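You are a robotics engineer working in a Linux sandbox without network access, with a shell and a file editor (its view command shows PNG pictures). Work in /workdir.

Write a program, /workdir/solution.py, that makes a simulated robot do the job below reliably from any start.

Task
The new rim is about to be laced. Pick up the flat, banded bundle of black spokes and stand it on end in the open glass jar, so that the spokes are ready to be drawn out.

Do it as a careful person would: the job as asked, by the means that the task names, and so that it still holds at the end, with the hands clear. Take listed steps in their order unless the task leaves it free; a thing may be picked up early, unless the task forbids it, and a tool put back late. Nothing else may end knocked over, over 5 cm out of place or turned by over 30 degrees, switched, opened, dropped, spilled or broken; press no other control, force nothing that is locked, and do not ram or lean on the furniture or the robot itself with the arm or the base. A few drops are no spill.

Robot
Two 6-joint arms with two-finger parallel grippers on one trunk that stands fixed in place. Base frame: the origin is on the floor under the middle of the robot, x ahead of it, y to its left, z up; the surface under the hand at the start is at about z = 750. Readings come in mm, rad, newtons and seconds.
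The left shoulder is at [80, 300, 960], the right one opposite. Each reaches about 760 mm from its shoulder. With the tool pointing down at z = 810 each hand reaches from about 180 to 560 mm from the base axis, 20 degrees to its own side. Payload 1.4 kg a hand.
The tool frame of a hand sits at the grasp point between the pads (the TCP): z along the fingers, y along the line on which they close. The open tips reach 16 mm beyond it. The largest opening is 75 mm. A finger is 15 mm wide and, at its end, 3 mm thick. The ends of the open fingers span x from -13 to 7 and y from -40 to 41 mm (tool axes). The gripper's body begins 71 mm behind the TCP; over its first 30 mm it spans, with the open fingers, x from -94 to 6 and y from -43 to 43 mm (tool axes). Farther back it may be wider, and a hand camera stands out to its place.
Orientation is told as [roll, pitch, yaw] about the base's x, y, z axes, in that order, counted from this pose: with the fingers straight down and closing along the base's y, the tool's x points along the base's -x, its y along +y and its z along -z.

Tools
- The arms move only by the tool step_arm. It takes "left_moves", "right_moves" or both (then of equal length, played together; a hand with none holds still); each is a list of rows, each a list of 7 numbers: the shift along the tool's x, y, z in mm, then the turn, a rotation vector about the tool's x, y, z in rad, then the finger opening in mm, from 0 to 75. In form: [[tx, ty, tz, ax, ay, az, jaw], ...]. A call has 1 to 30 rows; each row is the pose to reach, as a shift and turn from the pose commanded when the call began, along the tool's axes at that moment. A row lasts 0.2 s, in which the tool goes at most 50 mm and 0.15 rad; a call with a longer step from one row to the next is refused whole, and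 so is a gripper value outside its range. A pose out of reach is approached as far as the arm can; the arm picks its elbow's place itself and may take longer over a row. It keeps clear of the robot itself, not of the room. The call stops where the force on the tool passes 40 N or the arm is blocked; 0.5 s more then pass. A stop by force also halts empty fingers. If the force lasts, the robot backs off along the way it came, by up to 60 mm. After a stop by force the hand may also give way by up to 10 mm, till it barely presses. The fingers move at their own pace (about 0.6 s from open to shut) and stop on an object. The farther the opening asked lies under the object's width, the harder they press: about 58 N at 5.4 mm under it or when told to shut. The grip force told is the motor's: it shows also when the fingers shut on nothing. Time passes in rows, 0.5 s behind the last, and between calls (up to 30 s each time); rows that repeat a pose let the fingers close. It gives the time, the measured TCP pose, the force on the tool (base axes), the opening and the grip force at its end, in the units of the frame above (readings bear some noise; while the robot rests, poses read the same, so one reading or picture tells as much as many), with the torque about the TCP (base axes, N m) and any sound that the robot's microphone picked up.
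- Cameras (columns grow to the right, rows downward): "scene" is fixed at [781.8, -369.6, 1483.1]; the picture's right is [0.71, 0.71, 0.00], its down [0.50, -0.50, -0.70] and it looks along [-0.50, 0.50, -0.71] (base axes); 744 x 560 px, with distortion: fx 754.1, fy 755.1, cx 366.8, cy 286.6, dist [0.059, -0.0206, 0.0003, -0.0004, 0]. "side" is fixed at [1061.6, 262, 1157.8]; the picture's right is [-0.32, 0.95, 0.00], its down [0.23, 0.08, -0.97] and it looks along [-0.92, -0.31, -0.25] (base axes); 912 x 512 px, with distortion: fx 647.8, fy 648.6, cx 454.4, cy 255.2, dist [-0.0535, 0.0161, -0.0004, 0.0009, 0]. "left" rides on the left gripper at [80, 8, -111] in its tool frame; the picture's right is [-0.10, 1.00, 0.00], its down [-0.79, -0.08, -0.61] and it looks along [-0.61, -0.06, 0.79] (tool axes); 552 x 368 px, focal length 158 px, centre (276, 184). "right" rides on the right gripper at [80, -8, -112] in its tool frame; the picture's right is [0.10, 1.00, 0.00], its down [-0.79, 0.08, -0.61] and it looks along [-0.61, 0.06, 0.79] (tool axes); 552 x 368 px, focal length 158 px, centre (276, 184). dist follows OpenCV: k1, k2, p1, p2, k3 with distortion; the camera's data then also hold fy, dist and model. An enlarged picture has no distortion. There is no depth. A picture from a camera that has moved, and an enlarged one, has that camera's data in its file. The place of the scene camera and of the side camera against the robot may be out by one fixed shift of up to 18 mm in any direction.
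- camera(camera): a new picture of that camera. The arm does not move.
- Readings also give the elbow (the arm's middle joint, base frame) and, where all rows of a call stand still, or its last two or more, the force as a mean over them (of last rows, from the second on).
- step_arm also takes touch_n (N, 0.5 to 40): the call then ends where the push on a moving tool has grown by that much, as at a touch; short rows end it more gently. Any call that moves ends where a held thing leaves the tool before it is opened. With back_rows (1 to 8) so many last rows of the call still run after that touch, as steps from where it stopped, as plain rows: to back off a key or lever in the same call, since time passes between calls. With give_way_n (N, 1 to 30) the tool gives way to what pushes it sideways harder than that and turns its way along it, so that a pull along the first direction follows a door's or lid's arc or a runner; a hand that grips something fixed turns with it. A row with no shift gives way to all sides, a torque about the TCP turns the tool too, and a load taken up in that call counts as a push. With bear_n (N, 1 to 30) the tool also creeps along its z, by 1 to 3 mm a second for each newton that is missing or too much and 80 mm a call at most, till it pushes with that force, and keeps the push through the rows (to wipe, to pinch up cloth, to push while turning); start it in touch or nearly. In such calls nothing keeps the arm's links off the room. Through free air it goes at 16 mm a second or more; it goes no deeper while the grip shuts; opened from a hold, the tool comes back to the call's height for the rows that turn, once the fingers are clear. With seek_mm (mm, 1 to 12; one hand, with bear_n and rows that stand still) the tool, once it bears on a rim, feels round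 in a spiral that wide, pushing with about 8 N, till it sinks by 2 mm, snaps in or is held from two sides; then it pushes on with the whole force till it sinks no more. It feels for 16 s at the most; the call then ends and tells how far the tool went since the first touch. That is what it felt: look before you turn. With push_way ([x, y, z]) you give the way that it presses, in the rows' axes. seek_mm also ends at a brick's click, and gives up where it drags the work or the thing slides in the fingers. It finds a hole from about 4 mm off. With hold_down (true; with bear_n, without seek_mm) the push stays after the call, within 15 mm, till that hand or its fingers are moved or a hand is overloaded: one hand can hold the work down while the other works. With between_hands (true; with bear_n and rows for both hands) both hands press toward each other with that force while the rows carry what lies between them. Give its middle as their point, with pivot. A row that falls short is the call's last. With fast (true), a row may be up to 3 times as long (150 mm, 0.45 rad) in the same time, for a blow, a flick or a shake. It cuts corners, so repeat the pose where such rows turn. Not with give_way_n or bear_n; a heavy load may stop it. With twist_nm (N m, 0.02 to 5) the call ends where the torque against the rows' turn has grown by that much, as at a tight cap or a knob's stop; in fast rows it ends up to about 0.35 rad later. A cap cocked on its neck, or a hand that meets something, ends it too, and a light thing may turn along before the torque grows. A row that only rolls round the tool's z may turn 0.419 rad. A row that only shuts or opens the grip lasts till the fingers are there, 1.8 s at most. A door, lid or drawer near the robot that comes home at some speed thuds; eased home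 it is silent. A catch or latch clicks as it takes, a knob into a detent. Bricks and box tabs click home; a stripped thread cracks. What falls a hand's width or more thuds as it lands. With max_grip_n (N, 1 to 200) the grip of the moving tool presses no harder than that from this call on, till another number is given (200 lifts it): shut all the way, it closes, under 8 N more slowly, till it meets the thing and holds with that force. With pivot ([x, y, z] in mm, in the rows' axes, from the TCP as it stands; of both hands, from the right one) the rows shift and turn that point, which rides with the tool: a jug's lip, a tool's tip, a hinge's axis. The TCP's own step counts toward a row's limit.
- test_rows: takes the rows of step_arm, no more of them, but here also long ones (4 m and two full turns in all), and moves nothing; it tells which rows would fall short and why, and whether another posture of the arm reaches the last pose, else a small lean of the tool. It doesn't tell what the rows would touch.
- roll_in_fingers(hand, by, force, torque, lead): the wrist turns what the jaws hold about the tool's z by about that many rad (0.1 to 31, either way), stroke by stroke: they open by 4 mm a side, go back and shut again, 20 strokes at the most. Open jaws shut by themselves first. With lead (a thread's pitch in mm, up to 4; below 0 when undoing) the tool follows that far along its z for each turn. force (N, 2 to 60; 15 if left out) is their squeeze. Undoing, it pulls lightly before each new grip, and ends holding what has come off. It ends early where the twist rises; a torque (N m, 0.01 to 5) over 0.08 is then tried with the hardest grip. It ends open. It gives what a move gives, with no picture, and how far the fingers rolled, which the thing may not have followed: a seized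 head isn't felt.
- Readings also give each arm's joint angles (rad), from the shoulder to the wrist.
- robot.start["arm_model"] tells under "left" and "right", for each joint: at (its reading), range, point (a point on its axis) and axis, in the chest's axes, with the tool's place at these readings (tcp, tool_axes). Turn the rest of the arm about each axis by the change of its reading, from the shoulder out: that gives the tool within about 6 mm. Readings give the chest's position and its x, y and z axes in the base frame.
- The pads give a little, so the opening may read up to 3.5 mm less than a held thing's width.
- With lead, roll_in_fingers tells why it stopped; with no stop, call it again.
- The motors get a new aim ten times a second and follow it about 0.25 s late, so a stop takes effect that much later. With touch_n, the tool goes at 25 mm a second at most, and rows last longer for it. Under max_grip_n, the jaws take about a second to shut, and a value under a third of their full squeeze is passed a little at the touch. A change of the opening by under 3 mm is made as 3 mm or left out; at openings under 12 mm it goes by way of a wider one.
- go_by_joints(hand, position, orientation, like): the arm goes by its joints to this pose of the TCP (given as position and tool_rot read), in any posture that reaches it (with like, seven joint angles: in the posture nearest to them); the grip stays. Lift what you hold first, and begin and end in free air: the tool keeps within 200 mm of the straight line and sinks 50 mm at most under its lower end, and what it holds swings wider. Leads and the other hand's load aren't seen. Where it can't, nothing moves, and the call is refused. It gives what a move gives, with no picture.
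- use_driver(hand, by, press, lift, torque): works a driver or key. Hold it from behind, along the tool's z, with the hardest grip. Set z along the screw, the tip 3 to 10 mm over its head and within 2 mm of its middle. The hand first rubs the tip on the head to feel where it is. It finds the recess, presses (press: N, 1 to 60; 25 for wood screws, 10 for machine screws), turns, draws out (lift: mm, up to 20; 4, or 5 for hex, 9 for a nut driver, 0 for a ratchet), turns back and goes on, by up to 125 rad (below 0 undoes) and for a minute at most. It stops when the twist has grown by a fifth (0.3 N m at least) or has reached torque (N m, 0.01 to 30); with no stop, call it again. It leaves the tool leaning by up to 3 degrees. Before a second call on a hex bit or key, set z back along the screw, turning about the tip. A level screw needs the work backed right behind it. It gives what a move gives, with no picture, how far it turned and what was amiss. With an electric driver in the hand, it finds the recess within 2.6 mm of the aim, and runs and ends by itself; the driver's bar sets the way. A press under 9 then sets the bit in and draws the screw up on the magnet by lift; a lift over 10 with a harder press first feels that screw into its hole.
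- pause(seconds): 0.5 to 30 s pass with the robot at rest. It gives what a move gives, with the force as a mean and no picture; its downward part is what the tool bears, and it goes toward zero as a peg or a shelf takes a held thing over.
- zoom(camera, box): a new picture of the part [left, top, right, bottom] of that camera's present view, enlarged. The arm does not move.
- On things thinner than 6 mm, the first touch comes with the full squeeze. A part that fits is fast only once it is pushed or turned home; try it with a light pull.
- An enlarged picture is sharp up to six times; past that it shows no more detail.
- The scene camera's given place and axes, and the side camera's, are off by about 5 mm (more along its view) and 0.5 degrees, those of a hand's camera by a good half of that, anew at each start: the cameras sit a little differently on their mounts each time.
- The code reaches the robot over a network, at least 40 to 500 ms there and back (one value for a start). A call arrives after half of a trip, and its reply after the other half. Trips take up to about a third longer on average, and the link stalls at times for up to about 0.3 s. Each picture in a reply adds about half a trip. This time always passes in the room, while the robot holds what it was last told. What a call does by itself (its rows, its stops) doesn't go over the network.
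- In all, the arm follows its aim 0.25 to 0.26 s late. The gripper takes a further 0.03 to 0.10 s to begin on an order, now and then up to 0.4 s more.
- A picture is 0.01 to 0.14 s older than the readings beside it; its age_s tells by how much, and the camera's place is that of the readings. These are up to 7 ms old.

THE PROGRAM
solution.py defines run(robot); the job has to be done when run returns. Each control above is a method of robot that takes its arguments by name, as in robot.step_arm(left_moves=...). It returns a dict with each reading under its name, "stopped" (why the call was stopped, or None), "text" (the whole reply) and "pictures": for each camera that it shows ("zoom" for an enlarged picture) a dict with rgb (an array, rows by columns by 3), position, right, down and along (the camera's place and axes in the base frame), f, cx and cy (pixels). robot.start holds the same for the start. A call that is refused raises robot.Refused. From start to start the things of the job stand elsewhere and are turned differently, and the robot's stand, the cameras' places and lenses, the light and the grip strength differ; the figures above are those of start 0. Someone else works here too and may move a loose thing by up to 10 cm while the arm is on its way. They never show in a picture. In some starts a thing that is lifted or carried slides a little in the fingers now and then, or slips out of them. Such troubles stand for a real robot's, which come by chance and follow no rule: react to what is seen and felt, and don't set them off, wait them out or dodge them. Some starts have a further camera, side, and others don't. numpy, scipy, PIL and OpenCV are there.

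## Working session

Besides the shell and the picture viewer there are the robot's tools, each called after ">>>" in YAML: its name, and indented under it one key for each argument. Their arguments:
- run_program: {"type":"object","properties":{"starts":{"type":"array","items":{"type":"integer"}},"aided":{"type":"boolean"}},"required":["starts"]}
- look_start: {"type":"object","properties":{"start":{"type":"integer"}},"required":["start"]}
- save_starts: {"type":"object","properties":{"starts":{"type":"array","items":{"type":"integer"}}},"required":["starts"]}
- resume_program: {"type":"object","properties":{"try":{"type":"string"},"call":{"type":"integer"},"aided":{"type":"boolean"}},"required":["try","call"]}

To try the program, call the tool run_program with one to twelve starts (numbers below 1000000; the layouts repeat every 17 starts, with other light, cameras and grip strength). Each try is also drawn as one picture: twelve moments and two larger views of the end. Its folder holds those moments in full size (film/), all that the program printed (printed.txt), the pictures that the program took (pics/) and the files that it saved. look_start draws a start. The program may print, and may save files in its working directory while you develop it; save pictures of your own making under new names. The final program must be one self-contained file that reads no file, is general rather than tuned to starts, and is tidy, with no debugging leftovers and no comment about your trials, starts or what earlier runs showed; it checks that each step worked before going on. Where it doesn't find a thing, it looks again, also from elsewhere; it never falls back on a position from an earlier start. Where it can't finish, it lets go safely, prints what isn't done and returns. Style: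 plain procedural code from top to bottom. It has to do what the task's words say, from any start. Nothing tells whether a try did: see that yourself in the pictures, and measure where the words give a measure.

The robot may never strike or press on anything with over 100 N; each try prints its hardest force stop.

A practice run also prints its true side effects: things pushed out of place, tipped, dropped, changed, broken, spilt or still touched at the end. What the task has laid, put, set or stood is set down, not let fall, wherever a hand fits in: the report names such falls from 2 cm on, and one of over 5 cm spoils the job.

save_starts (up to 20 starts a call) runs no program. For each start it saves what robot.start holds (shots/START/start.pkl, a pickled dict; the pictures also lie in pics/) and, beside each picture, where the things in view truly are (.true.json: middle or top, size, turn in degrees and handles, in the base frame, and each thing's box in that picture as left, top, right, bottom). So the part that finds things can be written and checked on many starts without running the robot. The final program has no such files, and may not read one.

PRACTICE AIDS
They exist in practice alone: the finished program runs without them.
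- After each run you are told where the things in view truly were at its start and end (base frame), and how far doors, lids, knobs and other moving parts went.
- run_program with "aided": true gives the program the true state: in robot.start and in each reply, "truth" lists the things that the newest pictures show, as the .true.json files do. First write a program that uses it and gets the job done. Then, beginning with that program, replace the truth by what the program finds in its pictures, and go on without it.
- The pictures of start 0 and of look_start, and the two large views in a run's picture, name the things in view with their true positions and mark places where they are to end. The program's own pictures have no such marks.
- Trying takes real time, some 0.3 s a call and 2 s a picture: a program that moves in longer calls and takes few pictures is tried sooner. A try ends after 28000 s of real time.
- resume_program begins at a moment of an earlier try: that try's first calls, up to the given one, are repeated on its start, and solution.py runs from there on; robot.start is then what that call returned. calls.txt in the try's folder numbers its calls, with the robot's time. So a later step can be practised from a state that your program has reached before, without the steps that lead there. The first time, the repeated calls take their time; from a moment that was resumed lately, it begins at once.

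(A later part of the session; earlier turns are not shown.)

```bash
cd /workdir/dev; ls; cat mk.sh; cat p_head.py; cat p_motion.py
```

```text
common.py
core.py
draw.py
e1.py
e10.py
e11.py
e12.py
e13.py
e14.py
e2.py
e3.py
e4.py
e5.py
e6.py
e7.py
e8.py
e9.py
kin.py
mk.sh
mont.py
p_head.py
p_main.py
p_motion.py
p_plan.py
p_vision.py
p_vision_old.py
show.py
t_data1.py
t_grasp1.py
t_log.py
t_rel.py
vis.py
cd /workdir/dev
cat p_head.py p_motion.py p_vision.py p_plan.py p_main.py > core.py
if [ "$1" = final ]; then cp core.py ../solution.py; else cat core.py t_log.py > ../solution.py; fi
python3 -c "import ast;ast.parse(open('/workdir/solution.py').read())"; python3 -m pyflakes core.py 2>/dev/null
"""Stands the flat bundle of spokes, heads up, in the open glass jar.

All lengths are in mm and all angles in rad. A pose is a pair (position, axes),
with the axes as the columns of a matrix.
"""
import itertools

import cv2
import numpy as np
from scipy.ndimage import gaussian_filter1d, maximum_filter1d
from scipy.optimize import least_squares, minimize
from scipy.spatial.transform import Rotation

UP = np.array([0.0, 0.0, 1.0])
TABLE = 750.0
WORK_MIDDLE, WORK_REACH = np.array([500.0, 0.0, TABLE]), 320.0
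HANDS = ("right", "left")

# The arms: swing, shoulder, elbow, wrist pitch, wrist sway and roll.
BASE = {"left": np.array([60.0, 300.0, 960.0]), "right": np.array([60.0, -300.0, 960.0])}
SHOULDER, UPPER_ARM, FOREARM, FOREARM_CRANK = 20.0, 264.0, 252.3, 0.24
WRIST, TOOL_LENGTH, TOOL_OFFSET = 74.0, 166.4, 43.8
JOINT_LOW = np.array([-1.7, -1.53, 0.24, -1.53, -1.53, -2.05])
JOINT_HIGH = np.array([1.7, 2.05, 3.05, 1.53, 1.53, 2.05])
TOOL_DOWN = np.diag([-1.0, 1.0, -1.0])
FINGERTIP, CAMERA = np.array([0.0, 0.0, 14.0]), np.array([80.0, 0.0, -111.0])
OPEN = 56.0

# Balls (x, y, z, radius) in the tool frame that cover the hand with its fingers at OPEN.
HAND_BALLS = np.array(
    [[x, side * y, z, r] for side in (-1, 1) for x, y, z, r in (
        (0, 30, 9, 7), (-5, 33, -6, 12), (-12, 37, -26, 18), (-8, 46, -52, 16),
        (-42, 44, -54, 16), (-82, 44, -60, 14), (-8, 28, -85, 19), (-44, 28, -85, 19),
        (-80, 28, -85, 19))]
    + [[-44, 0, -125, 36], [10, 0, -122, 16], [45, 0, -120, 16], [80, 0, -113, 24]], float)

# The bundle's frame: x toward the heads, y across, z out of its flat face.
HALF_LENGTH, HALF_WIDTH, HALF_THICKNESS = 74.2, 19.0, 2.0
BANDS = ((22.4, 36.8), (51.0, 65.4))
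SPOKES_HALF_WIDTH, SPOKE_PITCH = 18.45, 3.75
BANDS_MIDDLE = np.array([44.0, 0.0, 0.0])
# How far a fit may shift (x, y, z) and turn (about x, y, z) the bundle.
LYING_FREE, LYING_LEVEL = (20, 20, 20, 0.1, 0.1, 0.1), (20, 20, 3, 0.003, 0.003, 0.1)
IN_FINGERS = (8, 0.5, 2, 0.01, 0.06, 0.01)
LEAN, FOOT_OFFSET = 0.09, 17.0

JAR_RADIUS, JAR_HEIGHT, JAR_FLOOR = 50.0, 103.0, 4.0
JAR_TOP = TABLE + JAR_HEIGHT
# Rings (radius, height, weight) that show on the glass: rim, bead, shoulder and foot.
JAR_RINGS = ((42.8, 103.0, 1.0), (44.3, 86.0, 0.8), (50.0, 71.0, 0.4), (49.0, 2.0, 0.3))


# ---------------------------------------------------------------- geometry

def dot(a, b):
    return np.sum(a * b, axis=-1)


def length(a):
    return np.linalg.norm(a, axis=-1)


def heading(yaw):
    return np.stack([np.cos(yaw), np.sin(yaw), np.zeros_like(yaw)], axis=-1)


def bearing(vector):
    return np.arctan2(vector[..., 1], vector[..., 0])


def turn(rotation_vector):
    return Rotation.from_rotvec(rotation_vector).as_matrix()


def turn_vector(matrix):
    return Rotation.from_matrix(matrix).as_rotvec()


def levelling(normal):
    """The smallest turn that makes this direction point straight up."""
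    axis = np.cross(normal, UP)
    return turn(axis * np.arctan2(length(axis), normal[2]) / max(length(axis), 1e-9))


def compose(outer, inner):
    return outer[0] + (outer[1] @ inner[0][..., None])[..., 0], outer[1] @ inner[1]


def inverse(pose):
    back = np.swapaxes(pose[1], -1, -2)
    return -(back @ pose[0][..., None])[..., 0], back


def shifted(pose, shift):
    return pose[0] + shift, pose[1]


def tool_axes(yaw, pitch):
    """Fingers down, then swung toward the heading `yaw` by `pitch`; they close level."""
    yaw, pitch = np.broadcast_arrays(yaw, pitch)
    ahead, sine, cosine = heading(yaw), np.sin(pitch)[..., None], np.cos(pitch)[..., None]
    return np.stack([-cosine * ahead - sine * UP, np.cross(UP, ahead),
                     sine * ahead - cosine * UP], axis=-1)


def arm_points(hand, joints):
    """The tool's pose and the arm's elbow, wrist joint, wrist centre and sway axis."""
    swing, shoulder, elbow, pitch, sway, roll = np.moveaxis(joints, -1, 0)[..., None]
    out = heading(swing[..., 0])

    def leaning(angle):
        return np.sin(angle) * out + np.cos(angle) * UP

    pitch = shoulder + elbow + pitch
    elbow_at = BASE[hand] + SHOULDER * out + UPPER_ARM * leaning(shoulder)
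    joint_at = elbow_at + FOREARM * leaning(shoulder + elbow - FOREARM_CRANK)
    centre = joint_at + WRIST * leaning(pitch)
    sway_axis = leaning(pitch - np.pi / 2)
    z = np.cos(sway) * leaning(pitch) + np.sin(sway) * np.cross(UP, out)
    x = -np.cos(roll) * sway_axis - np.sin(roll) * np.cross(z, sway_axis)
    pose = centre + TOOL_OFFSET * x + TOOL_LENGTH * z, np.stack([x, np.cross(z, x), z], axis=-1)
    return pose, elbow_at, joint_at, centre, sway_axis


def joints_for(hand, position, axes):
    """The joint angles for a tool pose; out of reach, the elbow comes out stretched."""
    x, z = axes[..., 0], axes[..., 2]
    centre = position - TOOL_OFFSET * x - TOOL_LENGTH * z - BASE[hand]
    swing = bearing(centre)
    out = heading(swing)
    pitch = np.arctan2(dot(z, out), z[..., 2]) % (2 * np.pi)
    sway_axis = np.sin(pitch)[..., None] * UP - np.cos(pitch)[..., None] * out
    radius = dot(centre, out) - WRIST * np.sin(pitch) - SHOULDER
    height = centre[..., 2] - WRIST * np.cos(pitch)
    cosine = (radius ** 2 + height ** 2 - UPPER_ARM ** 2 - FOREARM ** 2) / (2 * UPPER_ARM * FOREARM)
    bend = np.arccos(np.clip(cosine, -1, 1))
    shoulder = np.arctan2(radius, height) - np.arctan2(
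        FOREARM * np.sin(bend), UPPER_ARM + FOREARM * np.cos(bend))
    elbow = bend + FOREARM_CRANK
    sway = np.arcsin(np.clip(dot(z, np.cross(UP, out)), -1, 1))
    roll = np.arctan2(dot(np.cross(x, sway_axis), z), -dot(sway_axis, x))
    return np.stack([swing, shoulder, elbow, pitch - shoulder - elbow, sway, roll], axis=-1)


def joint_room(joints):
    """How far the nearest joint is from its end; 25 mm of reach to spare count as 0.2."""
    spare = (UPPER_ARM + FOREARM) * (1 - np.cos((joints[..., 2] - FOREARM_CRANK) / 2))
    return np.minimum(np.minimum(joints - JOINT_LOW, JOINT_HIGH - joints).min(axis=-1), spare / 125)


def arm_balls(hand, joints, held=None):
    """Centres and radii of balls that cover the arm, the hand and a held bundle."""
    (position, axes), elbow, joint, centre, sway_axis = arm_points(hand, joints)
    local = HAND_BALLS
    if held is not None:
        along, across = np.meshgrid(np.linspace(-72, 72, 13), [-16, 0, 16])
        flat = held[0] + along.reshape(-1, 1) * held[1][:, 0] + across.reshape(-1, 1) * held[1][:, 1]
        local = np.vstack([local, np.c_[flat, np.full(len(flat), 4.0)]])
    links = np.stack([centre, centre + 55 * sway_axis, joint, 0.7 * joint + 0.3 * elbow,
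                      0.35 * joint + 0.65 * elbow, elbow], axis=-2)
    on_tool = position[..., None, :] + local[:, :3] @ np.swapaxes(axes, -1, -2)
    return np.concatenate([on_tool, links], axis=-2), np.r_[local[:, 3], 38, 42, 50, 45, 45, 55]


def jar_gap(balls, jar):
    """The least distance between the balls and the jar, taken as a solid cylinder."""
    centres, radii = balls
    if jar is None:
        return np.full(centres.shape[:-2], 1000.0)
    beside = length(centres[..., :2] - jar[:2]) - JAR_RADIUS
    above = centres[..., 2] - jar[2] - JAR_HEIGHT
    outside = np.hypot(beside.clip(0), above.clip(0)) + np.maximum(beside, above).clip(None, 0)
    return (outside - radii).min(axis=-1)


# ---------------------------------------------------------------- moving

def read_pose(rig, hand):
    reading = rig["reading"]
    axes = Rotation.from_euler("xyz", reading[hand + "_tool_rot"]).as_matrix() @ TOOL_DOWN
    return np.array(reading[hand + "_position"], float), axes


def follow(rig, hand, poses, jaw=None, **options):
    """Plays the poses as rows. Tells whether the arm went through them unhindered."""
    if jaw is not None:
        rig["jaw"][hand] = jaw
    for first in range(0, len(poses), 30):
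        part = poses[first:first + 30]
        position, axes = rig["aim"][hand]
        rows = [[*map(float, axes.T @ (p - position)), *map(float, turn_vector(axes.T @ a)),
                 float(rig["jaw"][hand])] for p, a in part]
        rig["reading"] = rig["robot"].step_arm(**{hand + "_moves": rows}, **options)
        rig["aim"][hand] = part[-1]
        if rig["reading"]["stopped"] or "out of reach" in rig["reading"]["text"]:
            rig["aim"][hand] = read_pose(rig, hand)
            return False
    return True


def eased(count):
    return (1 - np.cos(np.pi * np.arange(1, count + 1) / count)) / 2


def go_straight(rig, hand, pose, step=12.0, **options):
    start, start_axes = rig["aim"][hand]
    shift, spin = pose[0] - start, turn_vector(pose[1] @ start_axes.T)
    count = int(1.6 * max(length(shift) / step, length(spin) / 0.08)) + 1
    return follow(rig, hand, [(start + s * shift, turn(s * spin) @ start_axes) for s in eased(count)],
                  **options)


def nudge(rig, hand, pose, **options):
    """Moves so that the pose as read, not the command, comes to this pose."""
    (aim, aim_axes), (now, now_axes) = rig["aim"][hand], read_pose(rig, hand)
    return go_straight(rig, hand, (aim + pose[0] - now, pose[1] @ now_axes.T @ aim_axes), **options)


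def touch_down(rig, hand, pose):
    """Lowers the tool to the pose and on till it bears lightly. Tells whether it met anything."""
    nudge(rig, hand, shifted(pose, 10 * UP), step=6)
    free_lag = read_pose(rig, hand)[0][2] - rig["aim"][hand][0][2]
    for depth in (20, 7, 7, 7):
        go_straight(rig, hand, shifted(rig["aim"][hand], -depth * UP), step=4)
        if read_pose(rig, hand)[0][2] - rig["aim"][hand][0][2] > max(free_lag, 3) + 7:
            return True
    return False


def set_jaw(rig, hand, opening, **options):
    return follow(rig, hand, [rig["aim"][hand]] * 6, jaw=opening, **options)


def plan_path(rig, hand, goal, held, floor):
    """Joint angles along the shortest curve that keeps off the floor, the jar and the other arm."""
    start = joints_for(hand, *rig["aim"][hand])
    other = HANDS[1 - HANDS.index(hand)]
    others, other_radii = arm_balls(other, joints_for(other, *read_pose(rig, other)))
    s = np.linspace(0, 1, 41)[:, None]
    rng = np.random.default_rng(0)
    best, best_cost = None, np.inf
    for spread in np.linspace(0, 0.7, 400) * min(abs(goal - start).max() + 0.2, 1):
        bows = rng.normal(0, spread, (2, 6)) * [0.4, 1, 1, 1, 0.3, 0.3]
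        path = start + s * (goal - start) + 3 * s * (1 - s) * ((1 - s) * bows[0] + s * bows[1])
        centres, radii = arm_balls(hand, path, held)
        gaps = np.array([
            (centres[..., 2] - radii).min(axis=-1) - floor, centres[..., 0].min(axis=-1) - 60,
            jar_gap((centres, radii), rig["jar"]), 300 * joint_room(path),
            (length(centres[:, :, None] - others) - radii[:, None] - other_radii).min(axis=(1, 2))])
        travel = np.r_[0, np.cumsum(length(np.diff(centres, axis=0)).mean(axis=-1))]
        wanted = np.minimum(35, np.minimum(gaps[:, :1] + 0.15 * travel,
                                           gaps[:, -1:] + 0.15 * (travel[-1] - travel)))
        shortfall = (wanted - gaps).max()
        if travel[-1] + 30 * shortfall < best_cost and (gaps > np.minimum(wanted - 6, 10)).all():
            best, best_cost = path, travel[-1] + 30 * shortfall
            if spread == 0 and shortfall < 1:
                break
    return best


def travel_to(rig, hand, pose, held=None, floor=TABLE):
    path = plan_path(rig, hand, joints_for(hand, *pose), held, floor)
    if path is None:
        return False
    positions, turns = arm_points(hand, path)[0]
    spins = length(turn_vector(turns[1:] @ np.swapaxes(turns[:-1], 1, 2)))
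    rows = np.maximum(length(np.diff(positions, axis=0)) / (35 if held is None else 22), spins / 0.12)
    rows = np.r_[0, np.cumsum(rows + 1e-6)]
    at = eased(int(1.6 * rows[-1]) + 1) * rows[-1]
    joints = np.stack([np.interp(at, rows, angles) for angles in path.T], axis=-1)
    return follow(rig, hand, list(zip(*arm_points(hand, joints)[0])))


def park(rig, hand):
    """Draws the arm back to its own side, out of the other's way and the cameras' view."""
    yaw = 0.4 * np.sign(BASE[hand][1])
    pose = BASE[hand] + 300 * heading(yaw) - 30 * UP, tool_axes(yaw, 0.0)
    return length(rig["aim"][hand][0] - pose[0]) < 5 or travel_to(rig, hand, pose, floor=JAR_TOP)
```

```bash
cd /workdir/dev; cat p_vision.py; cat p_plan.py
```

```text
# ---------------------------------------------------------------- seeing

def project(picture, points):
    """Pixel places of points; those behind the camera land far outside the picture."""
    offset = points - picture["position"]
    depth = np.maximum(offset @ picture["along"], 1e-3)
    x = np.clip(offset @ picture["right"] / depth, -5, 5)
    y = np.clip(offset @ picture["down"] / depth, -5, 5)
    if picture.get("dist") is not None:
        k1, k2, p1, p2, k3 = picture["dist"][:5]
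        r2 = np.minimum(x * x + y * y, 1.5)
        gain = 1 + r2 * (k1 + r2 * (k2 + r2 * k3))
        x, y = (x * gain + 2 * p1 * x * y + p2 * (r2 + 2 * x * x),
                y * gain + 2 * p2 * x * y + p1 * (r2 + 2 * y * y))
    return np.stack([picture["cx"] + picture["f"] * x,
                     picture["cy"] + picture.get("fy", picture["f"]) * y], axis=-1)


def in_view(picture, pixels, border=2.0):
    height, width = picture["rgb"].shape[:2]
    return ((pixels > border) & (pixels < np.array([width, height]) - 1 - border)).all(axis=-1)


def pixels_per_mm(picture, point):
    return picture["f"] / max((point - picture["position"]) @ picture["along"], 50.0)


def sample(image, pixels):
    """The image's values at the pixel places, zero outside it."""
    flat = pixels.reshape(-1, 2).astype(np.float32)
    grid = np.resize(flat, (len(flat) // 1024 + 1, 1024, 2))
    values = cv2.remap(image, grid, None, cv2.INTER_LINEAR).reshape(-1, *image.shape[2:])
    return values[:len(flat)].reshape(pixels.shape[:-1] + image.shape[2:])


def tone(picture, blur):
    """Log brightness, weighted so that the wood stands out from the spokes."""
    rgb = cv2.GaussianBlur(picture["rgb"].astype(np.float32), (0, 0), blur)
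    return np.log((rgb[..., 0] - 0.6 * rgb[..., 2]).clip(0) + 12)


def shoot(rig, camera):
    return rig["robot"].camera(camera=camera)["pictures"][camera]


def enlarge(rig, camera, picture, points):
    """A new, enlarged picture round the points; `picture` is a plain one from the same place."""
    size = np.array(picture["rgb"].shape[1::-1], float)
    pixels = np.clip(project(picture, points), 0, size)
    low, high = pixels.min(axis=0), pixels.max(axis=0)
    half = np.clip(((high - low) / size).max(), 0.2, 0.95) * size / 2
    middle = np.clip((low + high) / 2, half, size - half)
    box = [int(value) for value in (*(middle - half), *(middle + half))]
    return rig["robot"].zoom(camera=camera, box=box)["pictures"]["zoom"]


def box_corners(pose, half_sizes):
    signs = np.array([[x, y, z] for x in (-1, 1) for y in (-1, 1) for z in (-1, 1)])
    return pose[0] + (signs * half_sizes) @ pose[1].T


def bundle_pattern(along, across):
    """The bundle's brightness against the table: bands 1, spokes -1."""
    body = (abs(along) < HALF_LENGTH) & (abs(across) < HALF_WIDTH)
    banded = sum((along > start) & (along < end) for start, end in BANDS)
    return (body * (2.0 * banded - 1)).astype(np.float32)


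def find_bundle(picture, middle, reach):
    """The best match for the bundle lying level at the height of `middle`, within reach of it."""
    step = 2.0
    along, across = np.meshgrid(np.arange(-86, 87, step), np.arange(-30, 31, step))
    template = cv2.GaussianBlur(bundle_pattern(along, across), (0, 0), 0.8)
    half = int((reach + 90) / step)
    x, y = np.meshgrid(*[np.arange(-half, half + 1) * step] * 2)
    image = tone(picture, max(0.5, pixels_per_mm(picture, middle)))
    grain = np.random.default_rng(0).normal(0, 0.05, x.shape).astype(np.float32)
    top = sample(image - np.median(image), project(picture, middle + np.stack([x, y, 0 * x], axis=-1)))
    best = (-1.0, None)
    for degrees in range(0, 360, 4):
        spin = cv2.getRotationMatrix2D((half, half), degrees, 1)
        match = cv2.matchTemplate(cv2.warpAffine(top, spin, top.shape) + grain, template,
                                  cv2.TM_CCOEFF_NORMED)
        _, score, _, corner = cv2.minMaxLoc(match)
        if score > best[0]:
            centre = np.array(corner) + (np.array(template.shape[::-1]) - 1) / 2
            place = (cv2.invertAffineTransform(spin) @ np.r_[centre, 1] - half) * step
            best = score, (middle + np.r_[place, 0], turn(np.radians(degrees) * UP))
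    return best


def bundle_edges():
    """Short pieces of the bundle's edges: middles, normals toward the brighter side, weights."""
    pieces = [[x, side * SPOKES_HALF_WIDTH, 1, 0, side, 0, 1]
              for side in (-1, 1) for x in np.arange(-61, 18, 6)]
    (first, second), (third, fourth) = BANDS
    for y in np.arange(-4, 5) * SPOKE_PITCH:
        pieces += [[x, y, z, way, 0, 0, weight] for x, z, way, weight in (
            (-HALF_LENGTH, 1, -1, 0.2), (first, 2, 1, 0.7), (second, 2, -1, 1),
            (third, 2, 1, 0.7), (fourth, 2, -1, 0.2), (HALF_LENGTH, 1, 1, 0.2))]
    pieces = np.array(pieces, float)
    return pieces[:, :3], pieces[:, 3:6], pieces[:, 6]


def fit_bundle(picture, guess, spreads):
    """Fits the bundle's pose to its edges. Gives the share of edges in view that agree, and the pose."""
    points, normals, weights = bundle_edges()
    tangents = np.cross(UP, normals)
    scale = pixels_per_mm(picture, guess[0])
    image = tone(picture, max(0.6, 0.2 * scale))
    spreads = np.array(spreads)
    offsets = np.arange(-9, 13.6, 0.15)
    strips = (points[:, None, None] + offsets[:, None, None] * normals[:, None, None]
              + np.linspace(-0.45, 0.45, 10)[:, None] * SPOKE_PITCH * tangents[:, None, None])

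    def posed(change):
        spin = turn(change[3:])
        return compose(guess, (change[:3] + BANDS_MIDDLE - spin @ BANDS_MIDDLE, spin))

    def pixels_of(change, local):
        position, axes = posed(change)
        return project(picture, position + local @ axes.T)

    change = np.zeros(6)
    for reach in (8, 6, 4, 2.5, 1.5, 1.0):
        pixels = pixels_of(change, strips)
        steps = gaussian_filter1d(sample(image, pixels).mean(axis=-1), 4, order=1) * 10
        beyond = np.roll(maximum_filter1d(abs(steps), 21), -24, axis=1)
        strength = np.where(abs(offsets) < reach, np.minimum(steps, 0.3 + 0.2 * steps) - beyond, -9)
        best = strength.argmax(axis=1)
        visible = in_view(picture, pixels[:, abs(offsets) < reach + 3]).all(axis=(1, 2))
        seen = visible & (strength.max(axis=1) > 0.03) & (abs(offsets[best]) < reach - 0.15)
        if seen.sum() < 20:
            return 0.0, guess
        height = steps[np.arange(len(steps)), best, None]
        peaks = (steps - 0.7 * height).clip(1e-9) * (abs(offsets - offsets[best, None]) < 0.8)
        found = points + (peaks @ offsets / peaks.sum(axis=1))[:, None] * normals
        targets = pixels_of(change, found)
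        across = (pixels_of(change, found + tangents) - targets) @ [[0, 1], [-1, 0]]
        across /= length(across)[:, None] + 1e-9
        noise = max(0.1 * reach * scale, 0.25)

        def misfit(trial):
            errors = dot(pixels_of(trial, points) - targets, across) * weights * seen / noise
            return np.r_[errors, 0.5 * trial / spreads]

        change = least_squares(misfit, change, loss="soft_l1", x_scale=spreads, max_nfev=30).x
    agree = seen & (abs(misfit(change)[:-6]) < 4)
    return agree.sum() / max(visible.sum(), 60), posed(change)


def edge_field(picture, blur):
    """The edges' strength, up to one, and their doubled direction as a vector at each pixel."""
    image = cv2.GaussianBlur(np.log(picture["rgb"].mean(axis=-1, dtype=np.float32) + 25), (0, 0), blur)
    dx, dy = cv2.Sobel(image, -1, 1, 0), cv2.Sobel(image, -1, 0, 1)
    tensor = cv2.GaussianBlur(np.dstack([dy * dy - dx * dx, -2 * dx * dy, dx * dx + dy * dy]),
                              (0, 0), 1.2 * blur)
    return tensor[..., :2] / (tensor[..., 2:] + 3 * np.median(tensor[..., 2]) + 1e-6)


def jar_match(picture, field, places, axes):
    """How well edges run along the rings of a jar at each of these places, from -1 to 1."""
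    out = heading(np.linspace(0, 2 * np.pi, 36, endpoint=False))
    points = np.vstack([radius * out + height * UP for radius, height, _ in JAR_RINGS]) @ axes.T
    tangents = np.tile(np.cross(UP, out), (len(JAR_RINGS), 1)) @ axes.T
    weights = np.repeat([weight for _, _, weight in JAR_RINGS], len(out))
    pixels = project(picture, places[..., None, :] + points)
    angles = 2 * bearing(project(picture, places[..., None, :] + points + tangents) - pixels)
    return dot(sample(field, pixels), heading(angles)[..., :2]) @ weights / weights.sum()


def find_jar(picture, middle, reach, rises=(0.0,)):
    """The best match for the foot of the upright jar, within reach of `middle`."""
    field = edge_field(picture, max(1.0, 1.3 * pixels_per_mm(picture, middle + JAR_HEIGHT * UP)))
    steps = np.arange(-reach, reach + 1, 4.0)
    places = middle + np.stack(np.meshgrid(steps, steps, rises), axis=-1).reshape(-1, 3)
    scores = np.concatenate([jar_match(picture, field, part, np.eye(3))
                             for part in np.array_split(places, len(places) // 2000 + 1)])
    return scores.max(), places[scores.argmax()]


def fit_jar(picture, guess, spreads):
    """Fits the jar's place and tilt. Gives the match, and the foot of an upright jar with that mouth."""
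    scale = pixels_per_mm(picture, guess + JAR_HEIGHT * UP)
    change, score = np.zeros(5), 0.0
    for blur in (2.0, 1.2, 0.8):
        field = edge_field(picture, max(0.8, blur * scale))

        def cost(trial):
            axes = turn(np.r_[trial[3:] / 100, 0])
            foot = guess + trial[:3] + JAR_HEIGHT * (UP - axes[:, 2])
            return 0.01 * np.sum((trial / spreads) ** 2) - jar_match(picture, field, foot, axes)

        simplex = change + np.vstack([np.zeros(5), np.diag(np.minimum(spreads, 2 * blur))])
        result = minimize(cost, change, method="Nelder-Mead",
                          options={"initial_simplex": simplex, "xatol": 0.1, "fatol": 1e-3})
        change, score = result.x, -result.fun
    return score, guess + change[:3], change[3:] / 100


# ---------------------------------------------------------------- choosing

def lying(position, yaw):
    """The pose of a bundle that lies level with its heads toward `yaw`."""
    return position, tool_axes(yaw, 0.0) @ TOOL_DOWN


def standing(foot, yaw, lean):
    """The pose of a bundle on end, heads up, whose top leans toward `yaw`."""
    axes = tool_axes(yaw, np.pi / 2 - lean) @ TOOL_DOWN
    return foot + HALF_LENGTH * axes[..., 0], axes


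def grip_pose(spot, facing, tilt):
    """The tool's pose in the bundle's frame, with the fingertips on the table at its two edges."""
    axes = tool_axes(facing, tilt)
    return np.array([spot, 0.0, -HALF_THICKNESS]) - axes @ FINGERTIP, axes


def sighting_poses(grip):
    """A low and a high tool pose, in the bundle's frame, from which the camera sees the bands at a slant."""
    way = np.sign(grip[1][0, 0])
    lead = way * (grip[0] + grip[1] @ CAMERA - BANDS_MIDDLE)[0]
    return [shifted(grip, np.array([way * np.clip(wanted - lead, 0, 70), 0.0, rise]))
            for wanted, rise in ((85, 50.0), (110, 105.0))]


def ease(hand, pose, jar):
    """From 1 up, the pose is well within reach and clear of the jar; from 0 down it is not possible."""
    joints = joints_for(hand, *pose)
    return np.minimum(joint_room(joints) / 0.2, (jar_gap(arm_balls(hand, joints), jar) - 5) / 25)


def grip_ease(hand, bundle, grip, jar):
    down, up, low_sight, high_sight = (ease(hand, compose(bundle, pose), jar)
                                       for pose in (grip, shifted(grip, 45 * UP), *sighting_poses(grip)))
    return np.min([down, up, np.maximum(low_sight, high_sight)], axis=0)


def jar_stations(jar, yaw, side):
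    """The bundle's poses on its way in: beside the jar, over its mouth and on its floor."""
    ahead = heading(yaw)
    beside = jar + (JAR_HEIGHT + 20) * UP - 115 * ahead + 90 * side[..., None] * np.cross(UP, ahead)
    return (standing(beside, yaw + 0.12 * side, 0.52),
            standing(jar + (JAR_HEIGHT + 25) * UP, yaw, LEAN),
            standing(jar + JAR_FLOOR * UP + FOOT_OFFSET * ahead, yaw, LEAN))


def choose_way_in(hand, grip, jar):
    """How easily the hand brings the bundle into the jar, with the best heading and side to look from."""
    turns, sides = (grid.ravel() for grid in np.meshgrid(np.linspace(-1.2, 1.2, 25), [-1, 1]))
    yaws = bearing(jar - BASE[hand]) + turns
    eases = np.min([joint_room(joints_for(hand, *compose(pose, grip))) / 0.2
                    for pose in jar_stations(jar, yaws, sides)], axis=0)
    nearer_side = sides * np.sin(yaws)
    best = np.argmax(eases.clip(None, 1.5) - 0.5 * abs(turns) + 0.1 * nearer_side)
    return eases[best], yaws[best], sides[best]


def end_grips(jar):
    """The grips at the banded end with which a hand can stand the bundle in the jar, and their worth."""
    grips = []
    for hand in HANDS:
        for spot, tilt, worth in ((52, -0.2, 0.0), (60, -0.2, -0.1)):
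            grip = grip_pose(spot, 0.0, tilt)
            grips.append((hand, grip, worth, choose_way_in(hand, grip, jar)[0]))
    return grips


def end_grip_scores(bundle, jar, enough):
    grips = end_grips(jar)
    scores = [np.minimum(grip_ease(hand, bundle, grip, jar), min(way_in, enough)) + worth
              for hand, grip, worth, way_in in grips]
    return grips, np.array(scores)


def choose_plan(bundle, jar, clutter):
    """A hand, a grip and, where the banded end can't be taken as it lies, a better place to lay it."""
    grips, scores = end_grip_scores(bundle, jar, 1.0)
    best = *grips[scores.argmax()][:2], None
    best_score = scores.max()
    if best_score > 0.6:
        return best_score, *best
    steps = np.arange(-140, 141, 20.0)
    x, y, spin = (grid.ravel() for grid in np.meshgrid(steps, steps, np.arange(-3, 3.1, 0.25)))
    places = lying(bundle[0] + np.c_[x, y, 0 * x], bearing(bundle[1][:, 0]) + spin)
    spine = places[0][:, None] + np.linspace(-75, 75, 7)[:, None] * places[1][:, None, :, 0]
    beside_jar = length((spine - jar)[..., :2]).min(axis=1) - JAR_RADIUS - HALF_WIDTH
    worth = (np.minimum(end_grip_scores(places, jar, 1.6)[1].max(axis=0) / 1.6, beside_jar / 50)
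             - clutter(places) - 0.0015 * np.hypot(x, y) - 0.04 * abs(spin))
    short_list = np.argsort(-worth)[:600]
    places, worth = (places[0][short_list], places[1][short_list]), worth[short_list]
    for hand, spot, facing, tilt in itertools.product(
            HANDS, (-55, -28, 0, 29, 58), (0.0, np.pi), (0.0, -0.17, 0.17, -0.35, 0.35)):
        grip = grip_pose(spot, facing, tilt)
        here = min(grip_ease(hand, bundle, grip, jar), 1.0)
        if here - 0.2 > best_score:
            there = np.min([ease(hand, compose(places, shifted(grip, rise * UP)), jar) for rise in (0, 45)], axis=0)
            scores = np.minimum(np.minimum(there, here), worth + 0.4) + 0.3 * (worth - 1) - 0.3 * abs(tilt) - 0.002 * abs(spot)
            if scores.max() > best_score:
                best_score, best = scores.max(), (hand, grip, (places[0][scores.argmax()], places[1][scores.argmax()]))
    return best_score, *best
```

```bash
cd /workdir/dev; cat p_main.py; cat t_log.py; cat show.py; cat common.py; cat e14.py
```

```text
# ---------------------------------------------------------------- looking

def measure_bundle(rig, camera, picture, guess, spreads):
    close_up = enlarge(rig, camera, picture, box_corners(guess, (95, 40, 10)))
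    agreement, pose = fit_bundle(close_up, guess, spreads)
    return pose if agreement > 0.6 else None


def spot_bundle(rig, camera, picture, middle, reach, spreads):
    score, guess = find_bundle(picture, np.r_[middle[:2], TABLE + HALF_THICKNESS], reach)
    return measure_bundle(rig, camera, picture, guess, spreads) if score > 0.55 else None


def spot_jar(rig, camera, picture, middle, reach, height_spread):
    rises = np.unique([-height_spread, 0, height_spread]) if height_spread > 5 else (0.0,)
    _, guess = find_jar(picture, middle, reach, rises)
    corners = box_corners((guess + JAR_HEIGHT / 2 * UP, np.eye(3)), (65, 65, 62))
    close_up = enlarge(rig, camera, picture, corners)
    _, guess = find_jar(close_up, guess, 8, rises)
    score, jar, tilt = fit_jar(close_up, guess, np.array([15, 15, height_spread, height_spread / 3, height_spread / 3]))
    return jar if score > 0.35 else None


def survey(rig):
    """The jar, the lying bundle and the picture that showed the bundle; None for what isn't seen."""
    for hand in HANDS:
        park(rig, hand)
    jar = bundle = shown = None
    for camera in rig["fixed cameras"]:
        picture = shoot(rig, camera)
        if jar is None:
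            jar = spot_jar(rig, camera, picture, WORK_MIDDLE, WORK_REACH, 1.0)
        if bundle is None:
            bundle, shown = spot_bundle(rig, camera, picture, WORK_MIDDLE, WORK_REACH, (20, 20, 0.1, 0.001, 0.001, 0.1)), picture
        if jar is not None and bundle is not None:
            break
    return jar, bundle, shown


# ---------------------------------------------------------------- the job

def overhead(hand, pose, jar):
    """The pose raised above the jar's top, and drawn in toward the shoulder as far as reach demands."""
    inward = -heading(bearing(pose[0] - BASE[hand]))
    high = np.r_[pose[0][:2], JAR_TOP + 45] + np.arange(0, 121, 15)[:, None] * inward
    eases = ease(hand, (high, np.broadcast_to(pose[1], (len(high), 3, 3))), jar)
    return high[eases.clip(None, 1).argmax()], pose[1]


def holds(rig, hand):
    return abs(rig["reading"][hand + "_finger_gap"] - 2 * HALF_WIDTH) < 5


def pick_up(rig, hand, grip, expected):
    """Takes the bundle off the table. Gives its pose in the tool's frame, or None."""
    sights = sighting_poses(grip)
    if not travel_to(rig, hand, overhead(hand, compose(expected, sights[0]), rig["jar"]), floor=JAR_TOP):
        return None
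    bundle = spot_bundle(rig, hand, shoot(rig, hand), expected[0], 50, LYING_FREE)
    if bundle is None:
        return None
    rig["jar"] = rig["jar"] + (bundle[0] - expected[0]) * [1, 1, 0]
    level = lying(bundle[0], bearing(bundle[1][:, 0]))
    sight = max((compose(level, pose) for pose in sights), key=lambda pose: min(ease(hand, pose, rig["jar"]), 0.7))
    if not travel_to(rig, hand, sight):
        return None
    bundle = measure_bundle(rig, hand, shoot(rig, hand), bundle, LYING_FREE)
    if bundle is None:
        return None
    travel_to(rig, hand, shifted(compose(bundle, grip), 40 * UP))
    nudge(rig, hand, shifted(compose(bundle, grip), 22 * UP))
    bundle = measure_bundle(rig, hand, shoot(rig, hand), bundle, LYING_LEVEL)
    if bundle is None or not touch_down(rig, hand, compose(bundle, grip)):
        return None
    set_jaw(rig, hand, 0.0)
    if not holds(rig, hand):
        return None
    bundle = measure_bundle(rig, hand, shoot(rig, hand), bundle, (10, 10, 3, 0.01, 0.01, 0.05))
    if bundle is None:
        return None
    held = compose(inverse(read_pose(rig, hand)), bundle)
    go_straight(rig, hand, shifted(read_pose(rig, hand), 50 * UP), step=8)
    return (held, bundle) if holds(rig, hand) else None


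def let_go(rig, hand):
    set_jaw(rig, hand, OPEN)
    now = read_pose(rig, hand)
    if now[0][2] < TABLE + 55:
        go_straight(rig, hand, shifted(now, 50 * UP))


def lay_down(rig, hand, held, bundle, place):
    place = np.r_[place[0][:2], bundle[0][2]], levelling(bundle[1][:, 2]).T @ place[1]
    pose = compose(place, inverse(held))
    travel_to(rig, hand, shifted(pose, 45 * UP), held)
    if holds(rig, hand):
        touch_down(rig, hand, pose)


def put_in_jar(rig, hand, held):
    travel_to(rig, hand, overhead(hand, rig["aim"][hand], rig["jar"]), held)
    _, yaw, side = choose_way_in(hand, inverse(held), rig["jar"])
    beside = jar_stations(rig["jar"], yaw, side)[0]
    if not travel_to(rig, hand, compose(beside, inverse(held)), held, JAR_TOP):
        return False
    picture = shoot(rig, hand)
    jar = spot_jar(rig, hand, picture, rig["jar"], 120, 12.0)
    if jar is None:
        return False
    rig["jar"] = jar
    tool = read_pose(rig, hand)
    bundle = measure_bundle(rig, hand, picture, compose(tool, held), IN_FINGERS)
    if bundle is not None:
        held = compose(inverse(tool), bundle)
    _, over, down = (compose(pose, inverse(held)) for pose in jar_stations(jar, yaw, side))
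    if not travel_to(rig, hand, over, held):
        return False
    nudge(rig, hand, shifted(over, -12 * UP))
    for depth in (63, 73, 85):
        nudge(rig, hand, shifted(over, -depth * UP), step=8)
        picture = shoot(rig, hand)
        enlarge(rig, hand, picture, box_corners((jar + 95 * UP, np.eye(3)), (48, 48, 15)))
        measure_bundle(rig, hand, picture, compose(read_pose(rig, hand), held), IN_FINGERS)
    nudge(rig, hand, shifted(over, -120 * UP), step=8)
    picture = shoot(rig, hand)
    enlarge(rig, hand, picture, box_corners((jar + 65 * UP, np.eye(3)), (48, 48, 55)))
    set_jaw(rig, hand, OPEN)
    now = read_pose(rig, hand)
    go_straight(rig, hand, shifted(now, -30 * now[1][:, 2] + 60 * UP))
    picture = shoot(rig, hand)
    enlarge(rig, hand, picture, box_corners((jar + 105 * UP, np.eye(3)), (48, 48, 45)))
    park(rig, hand)
    picture = shoot(rig, 'scene')
    enlarge(rig, 'scene', picture, box_corners((jar + 75 * UP, np.eye(3)), (65, 65, 85)))
    return True


def run(robot):
    rig = {"robot": robot, "reading": robot.start, "jaw": dict.fromkeys(HANDS, OPEN), "jar": None,
           "fixed cameras": [name for name in ("scene", "side") if name in robot.start["pictures"]]}
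    rig["aim"] = {hand: read_pose(rig, hand) for hand in HANDS}
    for _ in range(4):
        jar, bundle, picture = survey(rig)
        if jar is None or bundle is None:
            print("not found")
            return
        rig["jar"] = jar
        score, hand, grip, place = choose_plan(bundle, jar, lambda p: (p[0][:, 0] < min(bundle[0][0], 400)) * 1.)
        taken = pick_up(rig, hand, grip, bundle)
        if taken is not None and place is None:
            if put_in_jar(rig, hand, taken[0]):
                return
        elif taken is not None:
            lay_down(rig, hand, *taken, shifted(place, rig["jar"] - jar))
        let_go(rig, hand)


# ======== development logging
import pickle as _pk
np.set_printoptions(precision=0, suppress=True, linewidth=200)
_LOG=[]; _ST={'truth':None,'rig':None}; _OUT=[]
def _say(*a):
    _OUT.append(' '.join(str(x) for x in a))
def _tr(name):
    for o in _ST['truth'] or []:
        if o['name']==name: return o
class _Proxy:
    def __init__(s,r): s.r=r; s.start=r.start; s.Refused=r.Refused
    def __getattr__(s,n):
        f=getattr(s.r,n)
        def g(**k):
            x=f(**k)
            if n in('camera','zoom'):
                _ST['truth']=[o for o in x.get('truth',[]) if o['name'] in('bundle of spokes','glass jar')]; _ST['cam']=k['camera']
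                _LOG.append({'k':n,'cam':k['camera'],'pic':list(x['pictures'].values())[0],'truth':_ST['truth'],'tool':{h:read_pose(_ST['rig'],h) for h in HANDS}})
            if x.get('stopped') or 'out of reach' in x['text']: _say('   STOP',x.get('stopped'),x['text'][:200].replace('\n',' '))
            if 'heard' in x['text'] or 'sound' in x['text']: _say('   SOUND',[l for l in x['text'].split('\n') if 'heard' in l or 'sound' in l])
            return x
        return g
def _wrap(name,fmt):
    f=globals()[name]
    def g(*a,**k):
        r=f(*a,**k)
        if name.startswith(('fit_','find_')): _LOG.append({'k':name,'args':a,'res':r,'cam':_ST.get('cam'),'truth':_ST['truth'],'tool':{h:read_pose(_ST['rig'],h) for h in HANDS}})
        t=fmt(a,r)
        if t: _say(name,t)
        return r
    globals()[name]=g
def _fb(a,r):
    o=_tr('bundle of spokes'); d=compose(inverse(a[1]),r[1])
    t=f"{_ST['cam']} q{r[0]:.2f} at{r[1][0]} d{d[0]} {np.degrees(turn_vector(d[1]))}"
    if o: t+=f" err{r[1][0]-o['centre']} tilt {o.get('tilt')}"
    return t
def _fj(a,r):
    o=_tr('glass jar'); t=f"{_ST['cam']} q{r[0]:.2f} at{r[1]} d{r[1]-a[1]}"+(f" tilt{np.degrees(r[2])}" if len(r)>2 else '')
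    if o: t+=f" err{r[1]-np.r_[o['centre'][:2],TABLE]}"
    return t
def _st(a,r):
    rig,h=a[:2]; R=rig['reading']; P,A=read_pose(rig,h)
    return f"{r} t{R['clock']:.0f} at{P} lag{P-rig['aim'][h][0]} F{np.array(R[h+'_contact_force'])} gap {R[h+'_finger_gap']}"
def _pl(a,r):
    g=r[2]; tip=g[0]+g[1]@FINGERTIP
    return f"{r[0]:.2f} {r[1]} u{tip[0]:.0f} face {g[1][0,0]:.0f} tilt {g[1][0,2]:.2f} yaw {np.degrees(bearing(a[0][1][:,0])):.0f}"+('' if r[3] is None else f" -> {r[3][0]} {np.degrees(bearing(r[3][1][:,0])):.0f}")
_wrap('fit_bundle',_fb); _wrap('fit_jar',_fj); _wrap('find_bundle',lambda a,r:f"{r[0]:.2f}"); _wrap('find_jar',lambda a,r:f"{r[0]:.2f}" if a[2]>10 else '')
_wrap('touch_down',_st); _wrap('set_jaw',_st); _wrap('choose_plan',_pl); _wrap('travel_to',lambda a,r:'' if r else 'FAILED')
_sv=survey
def survey(rig,*a):
    _ST['rig']=rig; return _sv(rig,*a)
_run=run
def run(robot):
    try: _run(_Proxy(robot))
    finally:
        open('log.txt','w').write('\n'.join(_OUT)+'\n')
        _pk.dump(_LOG,open('log.pkl','wb'))
import sys,pickle,cv2,numpy as np
import core as S
from draw import *
# show.py run first last [cols]
ims=[]
for spec in sys.argv[1].split(','):
    d,a,b=spec.split(':')
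    L=pickle.load(open(f'/workdir/runs/{d}/log.pkl','rb'))
    idx=[i for i,e in enumerate(L) if e['k'] in('camera','zoom')]
    for i in idx[int(a):int(b) if b else None]:
        e=L[i]; pic=e['pic']; im=np.ascontiguousarray((255*(pic['rgb'][...,::-1]/255.)**.8).astype(np.uint8))
        for f in L[i+1:]:
            if f['k'] in('camera','zoom'): break
            if f['k']=='fit_bundle': draw_bundle(S,pic,f['res'][1],im)
            if f['k']=='fit_jar': draw_jar(S,pic,(f['res'][1],np.eye(3)),im)
        ims.append(text(im,f"{d} {idx.index(i)} {e['cam']}"))
        print(idx.index(i),e['k'],e['cam'],[(o['name'][:5],o['centre'],o['yaw'],o.get('tilt'),o.get('foot_top_z')) for o in e['truth'] or []])
sheet(ims,int(sys.argv[2]) if len(sys.argv)>2 else 3,w=int(sys.argv[3]) if len(sys.argv)>3 else 552)
import pickle,json,glob,cv2
import numpy as np
def load(i):
    s=pickle.load(open(f'/workdir/shots/{i}/start.pkl','rb'))
    t={c:{o['name']:o for o in json.load(open(f'/workdir/shots/{i}/pics/000_{c}.true.json'))['things']} for c in s['pictures']}
    return s,t
def project(p,P):
    P=np.asarray(P,float)-p['position']
    z=P@p['along']; x=P@p['right']/z; y=P@p['down']/z
    if 'dist' in p:
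        k1,k2,p1,p2,k3=p['dist']; r2=x*x+y*y; g=1+r2*(k1+r2*(k2+r2*k3))
        x,y=x*g+2*p1*x*y+p2*(r2+2*x*x),y*g+p1*(r2+2*y*y)+2*p2*x*y
    return np.stack([p['cx']+p['f']*x,p['cy']+p.get('fy',p['f'])*y],-1)
def corners(o):
    a=np.radians(o['yaw']); u=np.array([np.cos(a),np.sin(a),0]); v=np.array([-u[1],u[0],0]); w=np.array([0,0,1.])
    s=np.array(o['size'])/2
    return np.array([np.array(o['centre'])+i*s[0]*u+j*s[1]*v+k*s[2]*w for i in(-1,1) for j in(-1,1) for k in (-1,1)])
import core as S
from core import *
import pickle,sys,glob,draw
np.set_printoptions(precision=1,suppress=True,linewidth=200,sign=' ')
f=lambda v:' '.join('%5.1f'%x for x in v)
def fit2(picture, guess, spreads, blurs=(2.0,1.0,0.5,0.3)):
    scale = pixels_per_mm(picture, guess + JAR_HEIGHT * UP)
    change=np.zeros(5)
    for blur in blurs:
        field = edge_field(picture, max(0.7, blur * scale))
        def cost(trial):
            axes = turn(np.r_[trial[3:] / 100, 0])
            foot = guess + trial[:3] + JAR_HEIGHT * (UP - axes[:, 2])
            return 0.01 * np.sum((trial / spreads) ** 2) - jar_match(picture, field, foot, axes)
        simplex = change + np.vstack([np.zeros(5), np.diag(np.minimum(spreads, 2 * blur))])
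        result = minimize(cost, change, method="Nelder-Mead", options={"initial_simplex": simplex, "xatol": 0.05, "fatol": 3e-4})
        change, score = result.x, -result.fun
    axes=turn(np.r_[change[3:] / 100, 0])
    return score, (guess + change[:3] + JAR_HEIGHT * (UP - axes[:, 2]),axes)
def cases(dirs):
    for d in dirs:
        L=pickle.load(open(f'/workdir/runs/{d}/log.pkl','rb'))
        J=[i for i,e in enumerate(L) if e['k']=='fit_jar' and e['cam']!='scene']
        if not J: continue
        e=L[J[0]]; jar=e['res'][1]
        B=[i for i in range(J[0],len(L)) if L[i]['k']=='fit_bundle']
        yield d,'look',e['args'][0],jar,L[B[0]]
        for i in B[1:4]: yield d,'in',L[i-2]['pic'],jar,L[i]
if __name__=='__main__':
  S.JAR_RINGS=((41.5,103,1),(44,103,1),(45.5,87,.5))
  ims=[]; maps={'look':[],'in':[]}
  for d,tag,pic,jar,eb in cases(['012_start0','012_start3','012_start7','012_start12']):
    sc,g=find_jar(pic,jar,16,np.arange(-12,13,3))
    q,pose=fit2(pic,g,np.array([15,15,15,6,6]))
    bp=fit_bundle(*eb['args'])[1]
    T={o['name'][:4]:o for o in eb['truth']}
    rel=pose[1].T@(bp[0]-pose[0]); tr=np.array(T['bund']['centre'])-np.r_[T['glas']['centre'][:2],750]
    yaw=bearing(eb['tool'][eb['cam']][1][:,2]); A=lying(0,yaw)[1]
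    ax=pose[1].T@bp[1][:,0]; t,y=np.radians([T['bund']['tilt'],T['bund']['yaw']]); tax=np.cos(t)*heading(y)+np.sin(t)*UP
    print(d,tag,'%.2f %.2f'%(sc,q),'d',f(pose[0]+103*pose[1][:,2]-103*UP-jar),'tilt',f(np.degrees(turn_vector(pose[1]))[:2]),'rel err',f(A.T@(rel-tr)),'lean err',f(np.degrees(A.T@(ax-tax))[:2]))
    ims.append(draw.draw_jar(S,pic,pose))
    field=edge_field(pic,max(.7,.3*pixels_per_mm(pic,jar+103*UP)))
    keep=S.JAR_RINGS; M=np.zeros((110,56))
    for a,z in enumerate(np.arange(106,51,-.5)):
        for b,r in enumerate(np.arange(38,52,.25)):
            S.JAR_RINGS=((r,z,1),); M[a,b]=jar_match(pic,field,pose[0],pose[1])
    S.JAR_RINGS=keep; maps[tag].append(M)
  pickle.dump(maps,open('/tmp/maps.pkl','wb'))
  from scipy.ndimage import maximum_filter
  for k in maps:
    M=np.mean(maps[k],0); P=np.argwhere((M==maximum_filter(M,3))&(M>.15))
    print(k,[(38+.25*b,106-.5*a,round(M[a,b],2)) for a,b in sorted(P.tolist(),key=lambda p:-M[p[0],p[1]])[:12]])
  draw.sheet(ims[::2],3,w=500)
```

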